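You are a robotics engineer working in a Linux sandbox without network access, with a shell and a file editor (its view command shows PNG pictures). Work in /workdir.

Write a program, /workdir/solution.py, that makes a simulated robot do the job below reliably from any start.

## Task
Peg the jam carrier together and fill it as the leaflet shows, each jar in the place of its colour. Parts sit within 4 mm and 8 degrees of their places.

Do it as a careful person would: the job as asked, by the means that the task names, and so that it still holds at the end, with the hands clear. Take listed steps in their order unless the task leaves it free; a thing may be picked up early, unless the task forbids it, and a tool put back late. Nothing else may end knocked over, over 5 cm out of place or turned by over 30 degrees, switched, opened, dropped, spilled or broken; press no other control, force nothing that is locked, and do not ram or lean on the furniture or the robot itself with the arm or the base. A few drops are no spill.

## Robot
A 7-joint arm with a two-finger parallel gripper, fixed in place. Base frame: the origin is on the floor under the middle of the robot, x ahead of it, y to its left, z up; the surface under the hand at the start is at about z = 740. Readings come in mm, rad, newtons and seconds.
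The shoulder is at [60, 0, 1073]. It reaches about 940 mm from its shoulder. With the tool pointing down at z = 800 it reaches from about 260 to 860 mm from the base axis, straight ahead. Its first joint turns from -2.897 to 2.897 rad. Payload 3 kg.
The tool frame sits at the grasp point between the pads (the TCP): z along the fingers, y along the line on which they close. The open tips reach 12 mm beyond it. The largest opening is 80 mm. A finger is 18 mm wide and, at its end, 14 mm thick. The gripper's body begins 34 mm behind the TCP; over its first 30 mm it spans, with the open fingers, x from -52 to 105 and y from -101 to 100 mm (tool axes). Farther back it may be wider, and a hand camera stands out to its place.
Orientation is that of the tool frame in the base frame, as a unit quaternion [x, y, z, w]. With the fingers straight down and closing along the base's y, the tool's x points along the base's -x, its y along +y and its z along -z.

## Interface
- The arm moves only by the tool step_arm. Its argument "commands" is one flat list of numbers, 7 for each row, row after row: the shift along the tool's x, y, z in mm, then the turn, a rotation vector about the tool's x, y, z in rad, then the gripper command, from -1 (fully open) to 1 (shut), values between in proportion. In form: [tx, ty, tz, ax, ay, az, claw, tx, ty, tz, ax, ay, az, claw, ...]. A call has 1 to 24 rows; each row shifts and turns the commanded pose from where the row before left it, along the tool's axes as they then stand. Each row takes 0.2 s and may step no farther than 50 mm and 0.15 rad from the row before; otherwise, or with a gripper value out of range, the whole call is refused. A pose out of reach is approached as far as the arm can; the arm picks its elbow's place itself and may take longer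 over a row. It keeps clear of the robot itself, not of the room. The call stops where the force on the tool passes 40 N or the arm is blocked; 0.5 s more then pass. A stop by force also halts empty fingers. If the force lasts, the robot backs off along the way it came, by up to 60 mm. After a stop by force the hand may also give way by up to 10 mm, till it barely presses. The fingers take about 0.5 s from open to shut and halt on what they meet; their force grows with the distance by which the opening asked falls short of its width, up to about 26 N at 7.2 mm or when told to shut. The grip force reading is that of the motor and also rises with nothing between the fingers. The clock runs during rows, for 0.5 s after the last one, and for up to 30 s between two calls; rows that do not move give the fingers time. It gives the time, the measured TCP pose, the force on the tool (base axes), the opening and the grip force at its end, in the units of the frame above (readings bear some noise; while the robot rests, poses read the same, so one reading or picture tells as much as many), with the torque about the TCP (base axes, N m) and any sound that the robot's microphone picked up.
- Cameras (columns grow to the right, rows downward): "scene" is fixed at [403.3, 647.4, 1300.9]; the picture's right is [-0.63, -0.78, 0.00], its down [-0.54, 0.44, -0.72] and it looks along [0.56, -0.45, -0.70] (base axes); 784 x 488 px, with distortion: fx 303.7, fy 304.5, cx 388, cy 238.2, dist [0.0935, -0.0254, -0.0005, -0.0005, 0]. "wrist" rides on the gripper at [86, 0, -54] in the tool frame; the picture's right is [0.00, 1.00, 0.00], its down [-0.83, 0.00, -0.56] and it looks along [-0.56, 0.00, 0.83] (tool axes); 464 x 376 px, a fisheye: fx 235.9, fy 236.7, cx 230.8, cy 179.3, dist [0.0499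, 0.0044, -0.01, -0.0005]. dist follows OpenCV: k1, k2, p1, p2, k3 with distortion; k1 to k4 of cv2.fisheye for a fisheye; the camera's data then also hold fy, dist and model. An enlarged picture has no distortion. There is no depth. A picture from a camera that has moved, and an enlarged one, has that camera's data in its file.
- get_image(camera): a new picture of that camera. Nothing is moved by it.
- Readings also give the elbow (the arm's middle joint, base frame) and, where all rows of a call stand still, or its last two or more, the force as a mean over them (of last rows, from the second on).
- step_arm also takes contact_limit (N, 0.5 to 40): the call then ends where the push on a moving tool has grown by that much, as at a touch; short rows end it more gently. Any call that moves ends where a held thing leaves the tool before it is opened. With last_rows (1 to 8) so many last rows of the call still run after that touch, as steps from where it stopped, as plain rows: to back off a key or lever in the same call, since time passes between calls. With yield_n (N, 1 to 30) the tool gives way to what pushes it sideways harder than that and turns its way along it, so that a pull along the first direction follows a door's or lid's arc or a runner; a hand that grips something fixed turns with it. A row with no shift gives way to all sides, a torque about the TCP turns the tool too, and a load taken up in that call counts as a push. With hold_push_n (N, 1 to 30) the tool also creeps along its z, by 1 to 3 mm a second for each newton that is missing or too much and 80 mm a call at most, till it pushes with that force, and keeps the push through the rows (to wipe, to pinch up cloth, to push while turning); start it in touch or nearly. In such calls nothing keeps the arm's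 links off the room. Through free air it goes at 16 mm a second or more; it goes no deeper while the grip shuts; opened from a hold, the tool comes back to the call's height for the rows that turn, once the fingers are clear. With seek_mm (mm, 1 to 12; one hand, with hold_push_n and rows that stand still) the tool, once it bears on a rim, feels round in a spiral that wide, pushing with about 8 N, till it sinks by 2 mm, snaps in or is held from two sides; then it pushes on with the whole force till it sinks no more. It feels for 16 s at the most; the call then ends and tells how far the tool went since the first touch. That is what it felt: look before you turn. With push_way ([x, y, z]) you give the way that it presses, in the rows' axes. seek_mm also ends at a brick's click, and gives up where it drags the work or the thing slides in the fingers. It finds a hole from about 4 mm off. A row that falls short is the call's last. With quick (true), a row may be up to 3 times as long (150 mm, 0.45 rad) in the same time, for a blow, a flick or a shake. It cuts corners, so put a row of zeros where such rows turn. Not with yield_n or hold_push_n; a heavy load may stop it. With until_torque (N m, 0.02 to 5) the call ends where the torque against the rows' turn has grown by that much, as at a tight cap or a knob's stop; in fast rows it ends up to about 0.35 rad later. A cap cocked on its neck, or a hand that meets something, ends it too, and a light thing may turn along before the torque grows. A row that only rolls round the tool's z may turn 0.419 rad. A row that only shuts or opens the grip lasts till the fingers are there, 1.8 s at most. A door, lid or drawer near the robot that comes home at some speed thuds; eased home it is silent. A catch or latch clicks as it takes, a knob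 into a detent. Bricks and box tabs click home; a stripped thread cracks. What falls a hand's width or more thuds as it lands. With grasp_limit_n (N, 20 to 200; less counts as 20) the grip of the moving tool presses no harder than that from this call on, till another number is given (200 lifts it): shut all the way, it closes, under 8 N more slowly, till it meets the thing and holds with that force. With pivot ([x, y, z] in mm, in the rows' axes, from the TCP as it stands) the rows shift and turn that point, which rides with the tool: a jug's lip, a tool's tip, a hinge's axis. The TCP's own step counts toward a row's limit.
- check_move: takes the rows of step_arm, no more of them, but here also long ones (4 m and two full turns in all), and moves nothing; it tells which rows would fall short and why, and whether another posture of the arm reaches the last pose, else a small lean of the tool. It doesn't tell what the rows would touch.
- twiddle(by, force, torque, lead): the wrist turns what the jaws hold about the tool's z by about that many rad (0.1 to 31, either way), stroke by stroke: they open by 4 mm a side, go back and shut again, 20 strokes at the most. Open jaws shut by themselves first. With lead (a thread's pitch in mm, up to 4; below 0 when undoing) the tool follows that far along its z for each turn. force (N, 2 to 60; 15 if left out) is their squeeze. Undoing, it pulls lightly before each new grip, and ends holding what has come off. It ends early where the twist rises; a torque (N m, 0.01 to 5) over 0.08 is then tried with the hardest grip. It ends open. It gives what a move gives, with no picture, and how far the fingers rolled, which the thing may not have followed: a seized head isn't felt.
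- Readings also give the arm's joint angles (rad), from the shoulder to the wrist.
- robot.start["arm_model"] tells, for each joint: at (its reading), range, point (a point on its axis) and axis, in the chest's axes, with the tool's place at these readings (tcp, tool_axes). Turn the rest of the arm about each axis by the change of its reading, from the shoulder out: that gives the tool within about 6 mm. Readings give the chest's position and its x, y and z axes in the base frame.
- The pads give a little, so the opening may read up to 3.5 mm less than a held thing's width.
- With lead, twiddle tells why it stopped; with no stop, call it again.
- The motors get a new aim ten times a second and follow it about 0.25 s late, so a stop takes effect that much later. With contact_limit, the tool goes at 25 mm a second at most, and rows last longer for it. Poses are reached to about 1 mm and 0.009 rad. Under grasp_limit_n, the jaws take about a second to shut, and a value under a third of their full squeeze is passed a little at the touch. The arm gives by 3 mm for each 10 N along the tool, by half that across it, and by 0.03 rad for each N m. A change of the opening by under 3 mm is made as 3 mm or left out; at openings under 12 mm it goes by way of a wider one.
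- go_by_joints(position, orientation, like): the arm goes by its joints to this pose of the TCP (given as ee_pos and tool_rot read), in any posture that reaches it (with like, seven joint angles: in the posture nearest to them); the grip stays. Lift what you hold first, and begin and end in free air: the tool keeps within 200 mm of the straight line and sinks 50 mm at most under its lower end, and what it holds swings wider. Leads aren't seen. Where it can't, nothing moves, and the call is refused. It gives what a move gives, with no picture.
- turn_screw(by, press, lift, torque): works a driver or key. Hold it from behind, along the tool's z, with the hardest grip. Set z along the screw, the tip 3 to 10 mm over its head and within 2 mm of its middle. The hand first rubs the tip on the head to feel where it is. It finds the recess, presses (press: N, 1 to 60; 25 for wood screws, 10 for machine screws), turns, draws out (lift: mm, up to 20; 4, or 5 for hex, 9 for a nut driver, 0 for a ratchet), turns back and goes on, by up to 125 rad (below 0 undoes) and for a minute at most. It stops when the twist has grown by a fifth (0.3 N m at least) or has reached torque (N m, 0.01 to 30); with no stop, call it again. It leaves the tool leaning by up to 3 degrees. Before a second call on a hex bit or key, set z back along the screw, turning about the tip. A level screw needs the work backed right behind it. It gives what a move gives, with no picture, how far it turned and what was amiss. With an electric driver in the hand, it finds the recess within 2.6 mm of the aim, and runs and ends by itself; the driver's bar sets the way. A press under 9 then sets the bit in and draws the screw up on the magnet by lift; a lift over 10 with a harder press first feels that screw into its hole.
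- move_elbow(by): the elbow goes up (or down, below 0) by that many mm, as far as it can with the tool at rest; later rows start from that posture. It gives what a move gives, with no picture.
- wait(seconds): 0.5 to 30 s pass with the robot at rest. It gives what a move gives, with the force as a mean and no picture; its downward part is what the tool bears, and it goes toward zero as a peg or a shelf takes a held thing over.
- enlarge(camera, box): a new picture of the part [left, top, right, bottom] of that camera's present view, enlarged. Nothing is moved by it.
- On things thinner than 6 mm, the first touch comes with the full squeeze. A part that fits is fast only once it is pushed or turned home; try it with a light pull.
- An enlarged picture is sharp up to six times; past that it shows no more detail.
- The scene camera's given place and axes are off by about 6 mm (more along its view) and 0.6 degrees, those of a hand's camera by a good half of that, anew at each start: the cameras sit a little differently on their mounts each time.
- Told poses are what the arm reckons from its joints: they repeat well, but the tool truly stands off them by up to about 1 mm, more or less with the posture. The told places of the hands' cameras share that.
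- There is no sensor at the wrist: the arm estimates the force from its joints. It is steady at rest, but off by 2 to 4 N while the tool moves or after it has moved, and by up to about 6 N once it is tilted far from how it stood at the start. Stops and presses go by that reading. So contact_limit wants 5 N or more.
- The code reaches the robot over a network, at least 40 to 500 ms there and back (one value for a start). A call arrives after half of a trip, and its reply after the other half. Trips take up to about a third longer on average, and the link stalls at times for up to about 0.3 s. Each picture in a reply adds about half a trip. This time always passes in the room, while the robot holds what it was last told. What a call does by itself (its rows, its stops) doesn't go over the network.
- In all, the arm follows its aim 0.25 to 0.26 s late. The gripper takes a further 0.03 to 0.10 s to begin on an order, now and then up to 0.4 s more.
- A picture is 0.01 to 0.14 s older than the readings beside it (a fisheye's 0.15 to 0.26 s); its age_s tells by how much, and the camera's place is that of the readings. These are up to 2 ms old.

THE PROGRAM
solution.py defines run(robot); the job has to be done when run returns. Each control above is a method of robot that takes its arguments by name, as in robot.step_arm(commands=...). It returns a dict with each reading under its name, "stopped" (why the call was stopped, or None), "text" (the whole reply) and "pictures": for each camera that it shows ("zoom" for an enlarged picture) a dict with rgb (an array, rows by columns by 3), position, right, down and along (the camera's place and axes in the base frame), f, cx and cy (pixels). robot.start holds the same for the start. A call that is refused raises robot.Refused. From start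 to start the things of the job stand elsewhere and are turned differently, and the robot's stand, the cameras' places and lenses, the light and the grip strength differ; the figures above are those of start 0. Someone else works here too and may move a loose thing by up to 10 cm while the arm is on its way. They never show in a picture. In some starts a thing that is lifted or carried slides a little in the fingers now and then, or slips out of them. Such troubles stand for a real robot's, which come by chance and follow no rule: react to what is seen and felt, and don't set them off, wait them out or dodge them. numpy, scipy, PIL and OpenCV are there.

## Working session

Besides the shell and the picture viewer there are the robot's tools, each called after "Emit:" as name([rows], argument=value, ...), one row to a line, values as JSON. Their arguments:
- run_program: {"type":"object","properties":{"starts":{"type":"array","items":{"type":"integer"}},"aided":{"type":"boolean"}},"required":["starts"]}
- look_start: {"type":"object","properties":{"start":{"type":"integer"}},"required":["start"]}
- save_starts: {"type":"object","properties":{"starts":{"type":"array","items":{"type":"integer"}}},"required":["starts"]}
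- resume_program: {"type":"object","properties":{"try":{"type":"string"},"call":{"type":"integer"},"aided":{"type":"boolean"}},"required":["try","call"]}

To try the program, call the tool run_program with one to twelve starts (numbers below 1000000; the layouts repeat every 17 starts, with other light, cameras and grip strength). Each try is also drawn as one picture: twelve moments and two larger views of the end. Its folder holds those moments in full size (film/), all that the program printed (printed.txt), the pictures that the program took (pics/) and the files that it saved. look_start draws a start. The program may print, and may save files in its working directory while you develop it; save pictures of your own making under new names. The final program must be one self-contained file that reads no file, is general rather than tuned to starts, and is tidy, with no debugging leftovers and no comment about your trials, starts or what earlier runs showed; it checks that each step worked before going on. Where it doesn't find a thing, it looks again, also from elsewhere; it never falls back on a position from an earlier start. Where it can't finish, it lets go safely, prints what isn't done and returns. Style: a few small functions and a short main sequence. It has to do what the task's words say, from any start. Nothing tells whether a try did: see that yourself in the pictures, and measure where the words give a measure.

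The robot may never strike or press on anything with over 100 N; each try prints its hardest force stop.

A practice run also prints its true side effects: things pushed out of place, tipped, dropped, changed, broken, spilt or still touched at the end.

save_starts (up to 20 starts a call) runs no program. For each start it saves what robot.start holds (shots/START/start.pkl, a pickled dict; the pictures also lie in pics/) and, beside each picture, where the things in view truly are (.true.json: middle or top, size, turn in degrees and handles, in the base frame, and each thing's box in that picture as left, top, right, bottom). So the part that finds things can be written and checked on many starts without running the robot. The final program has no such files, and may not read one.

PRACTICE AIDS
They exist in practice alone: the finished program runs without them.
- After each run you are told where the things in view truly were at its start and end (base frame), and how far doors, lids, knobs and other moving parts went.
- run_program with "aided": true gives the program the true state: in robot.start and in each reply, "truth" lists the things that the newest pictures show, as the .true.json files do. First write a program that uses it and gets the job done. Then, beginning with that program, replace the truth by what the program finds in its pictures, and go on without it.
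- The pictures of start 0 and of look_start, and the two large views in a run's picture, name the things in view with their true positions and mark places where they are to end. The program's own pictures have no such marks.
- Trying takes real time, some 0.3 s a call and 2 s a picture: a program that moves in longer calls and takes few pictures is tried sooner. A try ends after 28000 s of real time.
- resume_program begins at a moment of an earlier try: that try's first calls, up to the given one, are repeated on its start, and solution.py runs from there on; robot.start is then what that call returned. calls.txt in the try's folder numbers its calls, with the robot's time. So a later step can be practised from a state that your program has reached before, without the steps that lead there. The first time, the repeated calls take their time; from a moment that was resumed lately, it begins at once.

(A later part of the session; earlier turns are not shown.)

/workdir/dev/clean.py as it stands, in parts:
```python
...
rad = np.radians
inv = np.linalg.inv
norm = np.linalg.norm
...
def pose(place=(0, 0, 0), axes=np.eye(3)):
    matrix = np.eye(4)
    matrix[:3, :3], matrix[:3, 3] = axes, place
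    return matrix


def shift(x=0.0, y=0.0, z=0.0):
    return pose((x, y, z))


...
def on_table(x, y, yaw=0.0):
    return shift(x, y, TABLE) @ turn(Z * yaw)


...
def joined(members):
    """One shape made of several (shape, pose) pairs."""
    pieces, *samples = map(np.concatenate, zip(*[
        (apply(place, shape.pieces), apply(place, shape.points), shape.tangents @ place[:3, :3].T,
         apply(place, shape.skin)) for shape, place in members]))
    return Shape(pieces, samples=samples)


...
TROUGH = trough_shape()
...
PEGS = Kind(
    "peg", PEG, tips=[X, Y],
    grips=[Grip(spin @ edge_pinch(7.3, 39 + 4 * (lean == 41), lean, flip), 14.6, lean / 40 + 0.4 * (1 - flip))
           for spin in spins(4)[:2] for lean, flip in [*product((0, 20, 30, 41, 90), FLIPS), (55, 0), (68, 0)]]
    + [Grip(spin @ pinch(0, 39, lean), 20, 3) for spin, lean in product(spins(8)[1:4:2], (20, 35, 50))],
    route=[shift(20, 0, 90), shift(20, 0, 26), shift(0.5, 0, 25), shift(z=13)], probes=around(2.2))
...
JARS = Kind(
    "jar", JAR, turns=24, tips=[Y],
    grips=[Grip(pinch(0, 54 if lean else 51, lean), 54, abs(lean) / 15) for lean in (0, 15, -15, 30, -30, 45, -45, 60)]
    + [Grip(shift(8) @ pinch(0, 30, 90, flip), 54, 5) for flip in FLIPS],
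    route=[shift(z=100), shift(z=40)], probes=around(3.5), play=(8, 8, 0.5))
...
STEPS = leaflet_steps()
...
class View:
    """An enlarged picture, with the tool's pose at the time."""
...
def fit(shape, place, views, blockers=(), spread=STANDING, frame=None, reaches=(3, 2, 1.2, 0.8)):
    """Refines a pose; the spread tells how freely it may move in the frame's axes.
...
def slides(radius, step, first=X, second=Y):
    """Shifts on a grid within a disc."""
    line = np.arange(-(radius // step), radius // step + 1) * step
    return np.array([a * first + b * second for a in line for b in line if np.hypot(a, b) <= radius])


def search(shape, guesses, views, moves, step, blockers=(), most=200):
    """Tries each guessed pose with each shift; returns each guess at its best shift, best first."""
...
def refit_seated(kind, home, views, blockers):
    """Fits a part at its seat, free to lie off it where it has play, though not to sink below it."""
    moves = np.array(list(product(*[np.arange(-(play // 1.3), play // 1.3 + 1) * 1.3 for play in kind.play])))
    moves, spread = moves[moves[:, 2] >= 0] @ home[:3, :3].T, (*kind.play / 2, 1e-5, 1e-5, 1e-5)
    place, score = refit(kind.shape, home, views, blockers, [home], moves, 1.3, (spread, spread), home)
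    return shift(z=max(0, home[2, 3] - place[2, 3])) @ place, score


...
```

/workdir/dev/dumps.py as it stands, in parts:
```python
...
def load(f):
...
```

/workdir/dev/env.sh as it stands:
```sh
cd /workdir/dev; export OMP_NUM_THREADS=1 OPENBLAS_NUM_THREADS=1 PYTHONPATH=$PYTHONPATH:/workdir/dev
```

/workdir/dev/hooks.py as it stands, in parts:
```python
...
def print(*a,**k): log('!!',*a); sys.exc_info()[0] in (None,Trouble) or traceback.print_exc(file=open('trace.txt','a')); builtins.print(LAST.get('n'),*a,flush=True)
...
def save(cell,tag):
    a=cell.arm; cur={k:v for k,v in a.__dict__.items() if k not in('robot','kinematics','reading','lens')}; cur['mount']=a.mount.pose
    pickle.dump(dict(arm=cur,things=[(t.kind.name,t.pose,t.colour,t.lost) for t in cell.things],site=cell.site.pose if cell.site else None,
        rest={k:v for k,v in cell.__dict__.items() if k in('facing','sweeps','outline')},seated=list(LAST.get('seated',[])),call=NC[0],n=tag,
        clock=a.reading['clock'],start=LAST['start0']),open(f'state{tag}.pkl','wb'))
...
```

View /tmp/end_a.jpg

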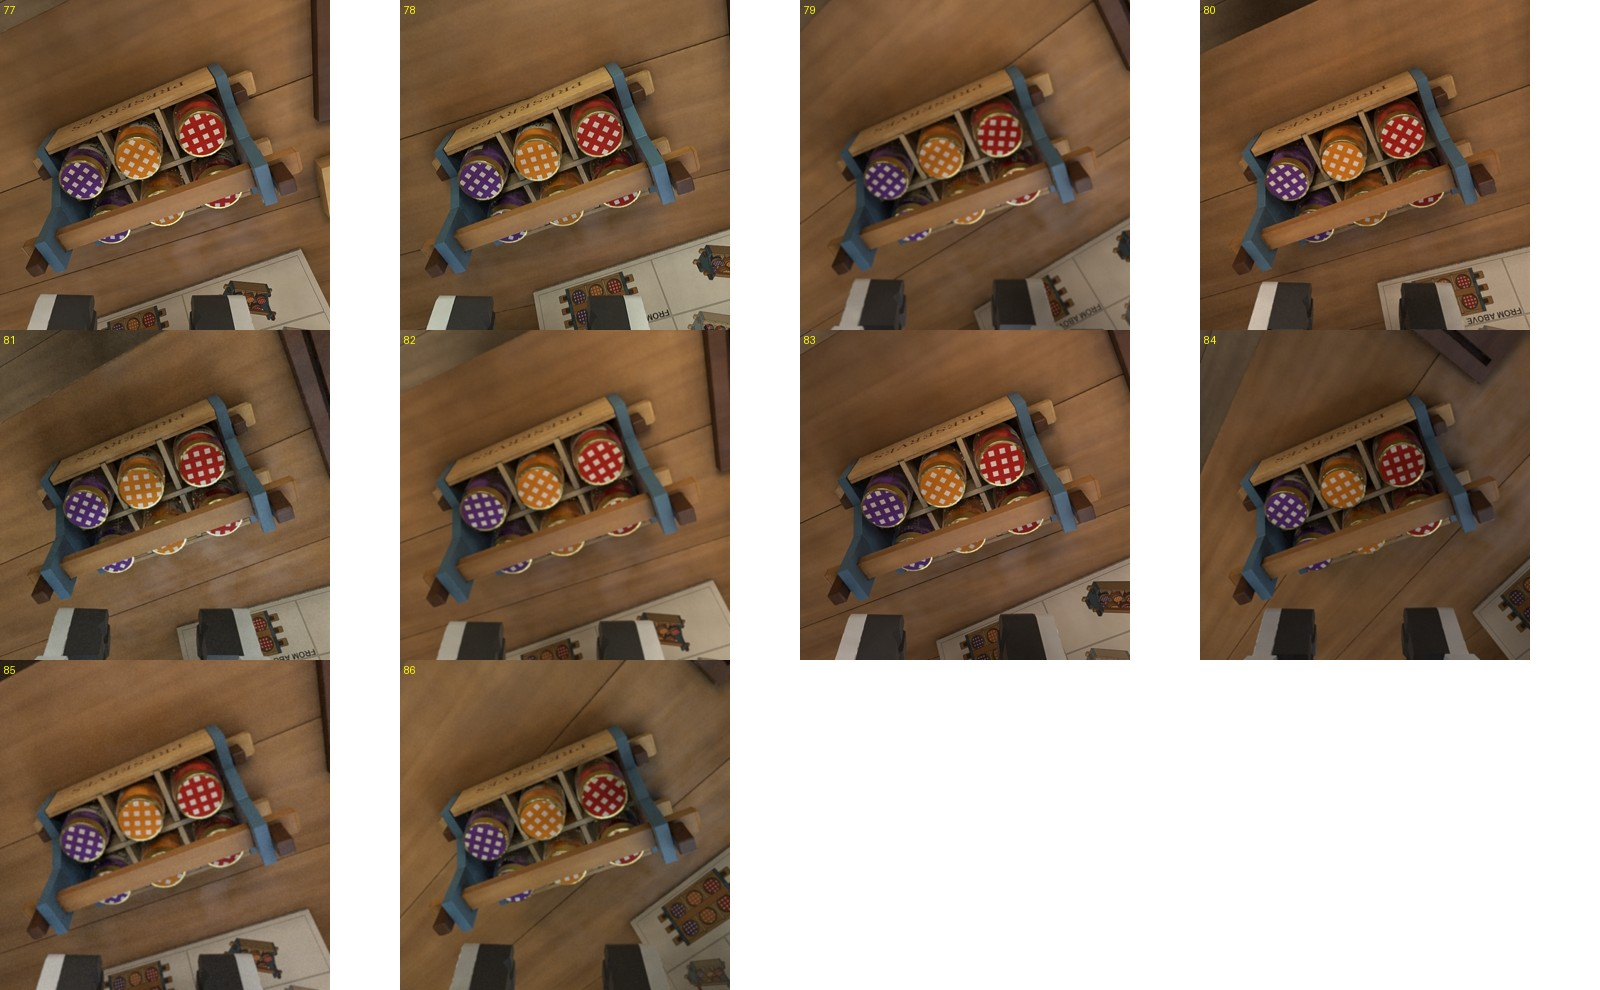

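```bash
cd /workdir/dev; . ./env.sh; grep -n "^def fit" -A42 p2_view.py | head -70; grep -n "^def refit(" -A20 p7_look.py; grep -n "def told_pose" -A6 p*.py; grep -n "CAMERA\b\|EYE\b" p1_geom.py p3_arm.py | head; head -5 ../runs/046_start83/calls.txt | cut -c1-250; for s in 77 78 79 80 81 82 83 84 85 86; do echo "== $s"; grep -i -n "thud\|left the tool\|passed 40\|force stop\|blocked\|crack" ../runs/046_start$s/calls.txt | cut -c1-260; done
```

```text
150:def fit(shape, place, views, blockers=(), spread=STANDING, frame=None, reaches=(3, 2, 1.2, 0.8)):
151-    """Refines a pose; the spread tells how freely it may move in the frame's axes.
152-
153-    Returns the pose and the share of its visible edges that the pictures bear out;
154-    on a slender shape, the edges that fix it lengthwise count as much as all the others.
155-    """
156-    frame = pose(place[:3, 3]) if frame is None else frame
157-    start, total = place, np.zeros(6)
158-    for reach in reaches:
159-        points, planes, misses, weights = map(np.concatenate, zip(
160-            *[edge_planes(view, shape, place, blockers, reach) for view in views]))
161-        if len(points) < 12:
162-            return start, 0.0
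163-        jacobian = levers(points, planes, frame)
164-        step = robust_step(jacobian, misses, weights, reach / 4, spread, total)
165-        total += step
166-        place = frame @ nudge(total) @ inv(frame) @ start
167-    borne = weights * (abs(misses + jacobian @ step) < max(0.8, 0.8 * views[0].pixel_mm(place[:3, 3])))
168-    share, across = borne.sum() / max(len(points), 40), (planes @ place[:3, :3] @ shape.lengthwise) ** 2
169-    return place, min(share, (share + (borne @ across + 2 * share) / (across.sum() + 2)) / 2)
170-
171-
172-def slides(radius, step, first=X, second=Y):
173-    """Shifts on a grid within a disc."""
174-    line = np.arange(-(radius // step), radius // step + 1) * step
175-    return np.array([a * first + b * second for a in line for b in line if np.hypot(a, b) <= radius])
176-
177-
178-def search(shape, guesses, views, moves, step, blockers=(), most=200):
179-    """Tries each guessed pose with each shift; returns each guess at its best shift, best first."""
180-    scores, counts = np.zeros((len(guesses), len(moves))), np.full(len(guesses), 10)
181-    for view in views:
182-        maps = None
183-        for k, guess in enumerate(guesses):
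184-            points, _, normals = view.outline(shape, guess, blockers, most)
185-            if len(points) < 8:
186-                continue
187-            if maps is None:
188-                maps = edge_maps(view.tones, int(np.clip(step / view.pixel_mm(points.mean(0)) / 2 + 0.3, 0, 8)))
189-            pixels = np.clip(view.project(points + moves[:, None]) + 0.5, 0, view.size - 1).astype(int)
190-            scores[k] += maps[sector(normals), pixels[..., 1], pixels[..., 0]].sum(1)
191-            counts[k] += len(points)
192-    return [shift(*moves[scores[k].argmax()]) @ guesses[k] for k in np.argsort(-scores.max(1) / counts)]
13:def refit(shape, place, views, blockers, guesses, moves, step, spreads=(STANDING, STANDING), frame=None, lead=0.08):
14-    """Fits a shape where it is expected, ever more freely, and last where a search puts it.
15-
16-    Each of these fits has to do clearly better than the one before, and the more so the farther off it is.
17-    """
18-    def merit(found):
19-        return found[1] - apart(shape, place, found[0]) / 300
20-
21-    best = fit(shape, place, views, blockers, spreads[0], frame)
22-    for spread in spreads[1:]:
23-        if best[1] + lead > 0.97:
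24-            break
25-        starts = [] if spread is spreads[0] else [place]
26-        starts += search(shape, guesses, views, moves, step, blockers)[:2] if spread is spreads[-1] else []
27-        jump = max((fit(shape, start, views, blockers, spread, frame) for start in starts), key=merit)
28-        best = jump if jump[1] > SURE and merit(jump) > merit(best) + lead else best
29-    return best
30-
31-
32-def refit_standing(shape, place, views, blockers, radius=10):
33-    """Fits a shape that stands near a pose; a peg on the table may face any way."""
p2_view.py:109:def told_pose(picture):
p2_view.py-110-    axes = np.column_stack([picture["right"], picture["down"], picture["along"]])
p2_view.py-111-    return pose(picture["position"], Rotation.from_matrix(axes).as_matrix())
p2_view.py-112-
p2_view.py-113-
p2_view.py-114-def edge_planes(view, shape, place, blockers, reach, offset=0.0):
p2_view.py-115-    """Pairs visible edge points with planes through the camera and the picture's edges."""
1 2.6 s go_by_joints
2 3.8 s wait
3 4.1 s enlarge
4 6.6 s go_by_joints
5 7.9 s wait
== 77
== 78
== 79
== 80
== 81
== 82
== 83
== 84
== 85
== 86
```

```bash
cd /workdir/dev; . ./env.sh; cat > t71.py <<'EOF'
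import glob,json,sys
from PIL import Image
from clean import *
np.set_printoptions(precision=1,suppress=True,linewidth=200)
T={77:(447,290,-44),78:(447,369,-40),79:(522,326,-59),80:(339,380,-43),81:(578,-92,-93),82:(489,281,-45),83:(449,308,-48),84:(551,161,-79),85:(585,89,-90),86:(631,238,-70)}
def key(f): return int(f.split('/')[-1].split('_')[0])
wood=joined([(TROUGH,pose())]+[(k.shape,s[0]) for k,_,s in STEPS if k is not JARS])
jars=[(k.shape,s[0]) for k,_,s in STEPS if k is JARS]
for s,(x,y,a) in T.items():
    home=on_table(x,y,rad(a)); views=[]
    for f in sorted(glob.glob(f'/workdir/runs/046_start{s}/pics/*_zoom.png'),key=key)[-3:]:
        p=json.load(open(f[:-3]+'json')); p['rgb']=np.array(Image.open(f).convert('RGB'))
        m=SimpleNamespace(pose=pose()); v=View(p,shift(0,0,3000),80,m); v.hand=[]
        place=search(wood,[home],[v],slides(9,1.5),1.5,[(sh,home@p_) for sh,p_ in jars])[0]
        for _ in range(2):
            place,sc=fit(wood,place,[v],[(sh,place@p_) for sh,p_ in jars],(5,5,5,.02,.02,.02))
        m.pose=inv(v.told)@home@inv(place)@v.told; views.append(v)
    parts=[(k.shape,home@se[0]) for k,_,se in STEPS]; out=[]
    for i,(k,c,se) in enumerate(STEPS):
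        if k in (JARS,PEGS):
            pl,sc=refit_seated(k,home@se[0],views,[(TROUGH,home)]+parts[:i]+parts[i+1:])
            out.append(f"{c[:3] or 'peg'} {norm((pl-home@se[0])[:3,3]):.1f}({sc:.2f})")
    print(s,' '.join(out))
EOF
timeout 500 python3 t71.py; python3 - <<'EOF'
from PIL import Image, ImageDraw
import glob
W=Image.new('RGB',(1280,1200))
W.paste(Image.open('/workdir/runs/046_start82/film.png').crop((0,0,1280,600)),(0,0))
W.paste(Image.open('/workdir/runs/046_start83/film.png').crop((0,0,1280,600)),(0,600))
W.save('/tmp/a.jpg',quality=88)
EOF
grep -v "step_arm$\|wait$\|enlarge$\|go_by_joints$" ../runs/046_start8[23]/calls.txt ../runs/046_start78/calls.txt | cut -c1-200 | head -20
```

```text
77 peg 0.1(0.71) peg 0.1(0.81) peg 0.9(0.83) peg 0.7(0.85) red 1.4(0.89) red 1.6(0.88) pur 0.4(0.84) pur 0.3(0.81) ora 1.3(0.84) ora 0.3(0.82) peg 0.1(0.90) peg 0.6(0.73)
78 peg 0.1(0.76) peg 0.1(0.81) peg 0.2(0.73) peg 0.6(0.79) red 0.2(0.91) red 1.5(0.89) pur 0.8(0.86) pur 1.8(0.84) ora 1.7(0.85) ora 0.8(0.85) peg 0.1(0.93) peg 0.3(0.73)
79 peg 0.0(0.69) peg 1.0(0.71) peg 0.7(0.58) peg 0.1(0.74) red 0.9(0.62) red 0.6(0.71) pur 1.4(0.56) pur 0.9(0.65) ora 1.1(0.55) ora 0.8(0.68) peg 0.1(0.74) peg 0.0(0.58)
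80 peg 0.5(0.74) peg 0.1(0.59) peg 0.0(0.84) peg 0.1(0.81) red 1.0(0.78) red 0.4(0.79) pur 0.9(0.79) pur 1.5(0.73) ora 0.8(0.73) ora 1.1(0.80) peg 0.3(0.74) peg 0.5(0.81)
81 peg 0.1(0.75) peg 0.0(0.70) peg 0.2(0.76) peg 0.2(0.78) red 0.0(0.80) red 0.8(0.80) pur 0.7(0.73) pur 1.6(0.69) ora 0.8(0.76) ora 0.8(0.78) peg 0.2(0.82) peg 0.3(0.73)
82 peg 0.2(0.80) peg 0.5(0.50) peg 0.1(0.75) peg 0.2(0.67) red 1.0(0.63) red 1.3(0.54) pur 1.4(0.59) pur 1.5(0.63) ora 0.4(0.62) ora 0.8(0.65) peg 0.1(0.58) peg 0.2(0.72)
83 peg 0.5(0.66) peg 1.1(0.64) peg 0.2(0.85) peg 0.3(0.78) red 0.5(0.85) red 1.2(0.90) pur 1.2(0.81) pur 1.4(0.77) ora 1.3(0.80) ora 1.1(0.82) peg 0.4(0.89) peg 0.3(0.70)
84 peg 0.3(0.70) peg 0.1(0.83) peg 0.1(0.61) peg 0.6(0.76) red 0.1(0.81) red 1.3(0.78) pur 1.0(0.70) pur 2.7(0.62) ora 0.9(0.68) ora 0.4(0.64) peg 0.1(0.65) peg 0.2(0.80)
85 peg 0.1(0.69) peg 0.0(0.72) peg 0.5(0.72) peg 0.2(0.72) red 0.6(0.64) red 1.4(0.73) pur 0.5(0.57) pur 1.1(0.65) ora 1.3(0.59) ora 1.7(0.70) peg 0.3(0.73) peg 0.4(0.59)
86 peg 0.0(0.58) peg 0.1(0.77) peg 0.5(0.66) peg 0.4(0.69) red 1.2(0.71) red 1.5(0.71) pur 0.6(0.59) pur 1.7(0.66) ora 1.0(0.57) ora 0.3(0.65) peg 0.1(0.63) peg 0.1(0.84)
```

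View /tmp/a.jpg

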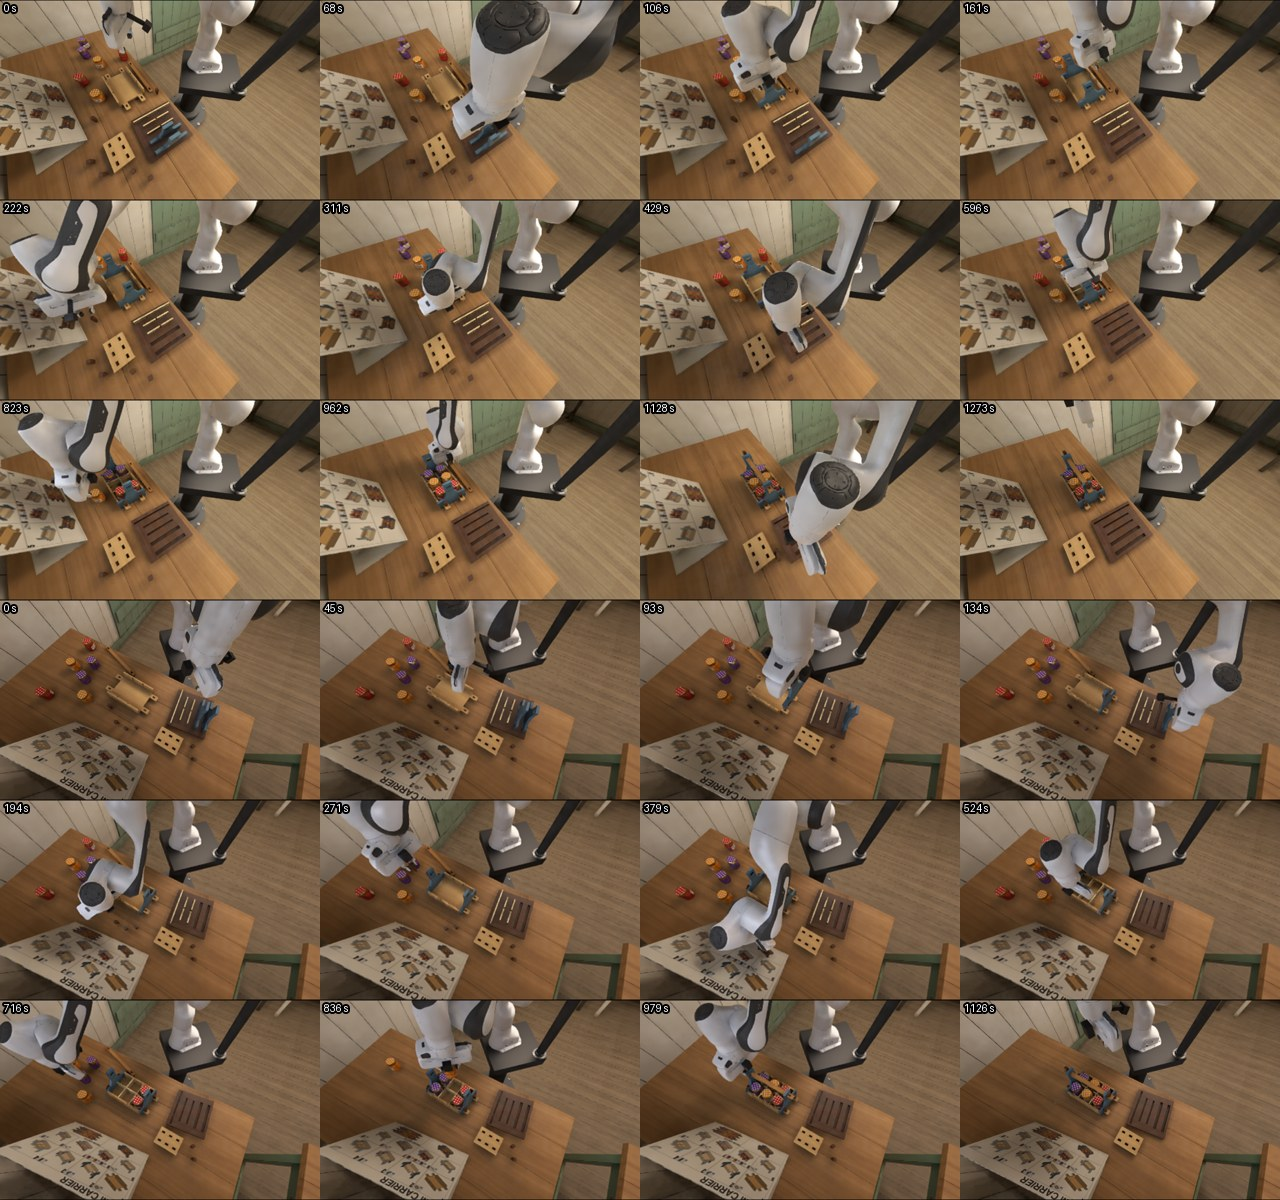

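```bash
cd /workdir; cmp solution.py runs/046_start86/solution.py && echo identical_to_tested; grep -n "^import\|^from" solution.py; echo ---; grep -n -i "open(\|pickle\|imwrite\|imread\|\.save\|truth\|dbg\|debug\|todo\|trial\|sleep\|start [0-9]\|layout" solution.py; echo ---; grep -n "print(" solution.py; echo ---; grep -n "#" solution.py | cut -c1-170; sed -n 1,16p solution.py
```

```text
identical_to_tested
6:from collections import namedtuple
7:from contextlib import suppress
8:from itertools import product
9:from types import SimpleNamespace
11:import cv2
12:import numpy as np
13:from scipy.ndimage import gaussian_filter1d
14:from scipy.spatial import ConvexHull, KDTree
15:from scipy.spatial.transform import Rotation
---
---
1845:            print(f"{trouble}; trying again")
1886:        print("Not seen in its place: " + ", ".join(amiss) if amiss else "The carrier is pegged together and filled.")
1889:        print(f"{trouble}. Not done: {', '.join(left) or 'the last check'}.")
---
24:# ---------------------------------------------------------------- poses
82:# ---------------------------------------------------------------- shapes
251:# ---------------------------------------------------------------- parts and the leaflet's steps
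386:# ---------------------------------------------------------------- pictures
603:# ---------------------------------------------------------------- the arm
606:SWING = 2.25  # the first joint stays this side of the camera post
772:# ---------------------------------------------------------------- moving among the things
902:# ---------------------------------------------------------------- finding things
981:# ---------------------------------------------------------------- choosing grips and places
1139:# ---------------------------------------------------------------- keeping track of things
1142:PEG_TONE = 90  # in a picture, a peg has less green than this
1524:# ---------------------------------------------------------------- taking and putting down
1643:# ---------------------------------------------------------------- fitting parts in
1645:NEAR = 9.0  # a part that is no farther off its seat is in it, though not home
1756:# ---------------------------------------------------------------- the job
"""Pegs the jam carrier together and fills it, in the order of the leaflet.

Parts are found and measured by fitting their edges in pictures of the wrist camera.
Lengths are in mm, angles in rad; a pose is a 4 x 4 matrix in the base frame.
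"""
from collections import namedtuple
from contextlib import suppress
from itertools import product
from types import SimpleNamespace

import cv2
import numpy as np
from scipy.ndimage import gaussian_filter1d
from scipy.spatial import ConvexHull, KDTree
from scipy.spatial.transform import Rotation
```

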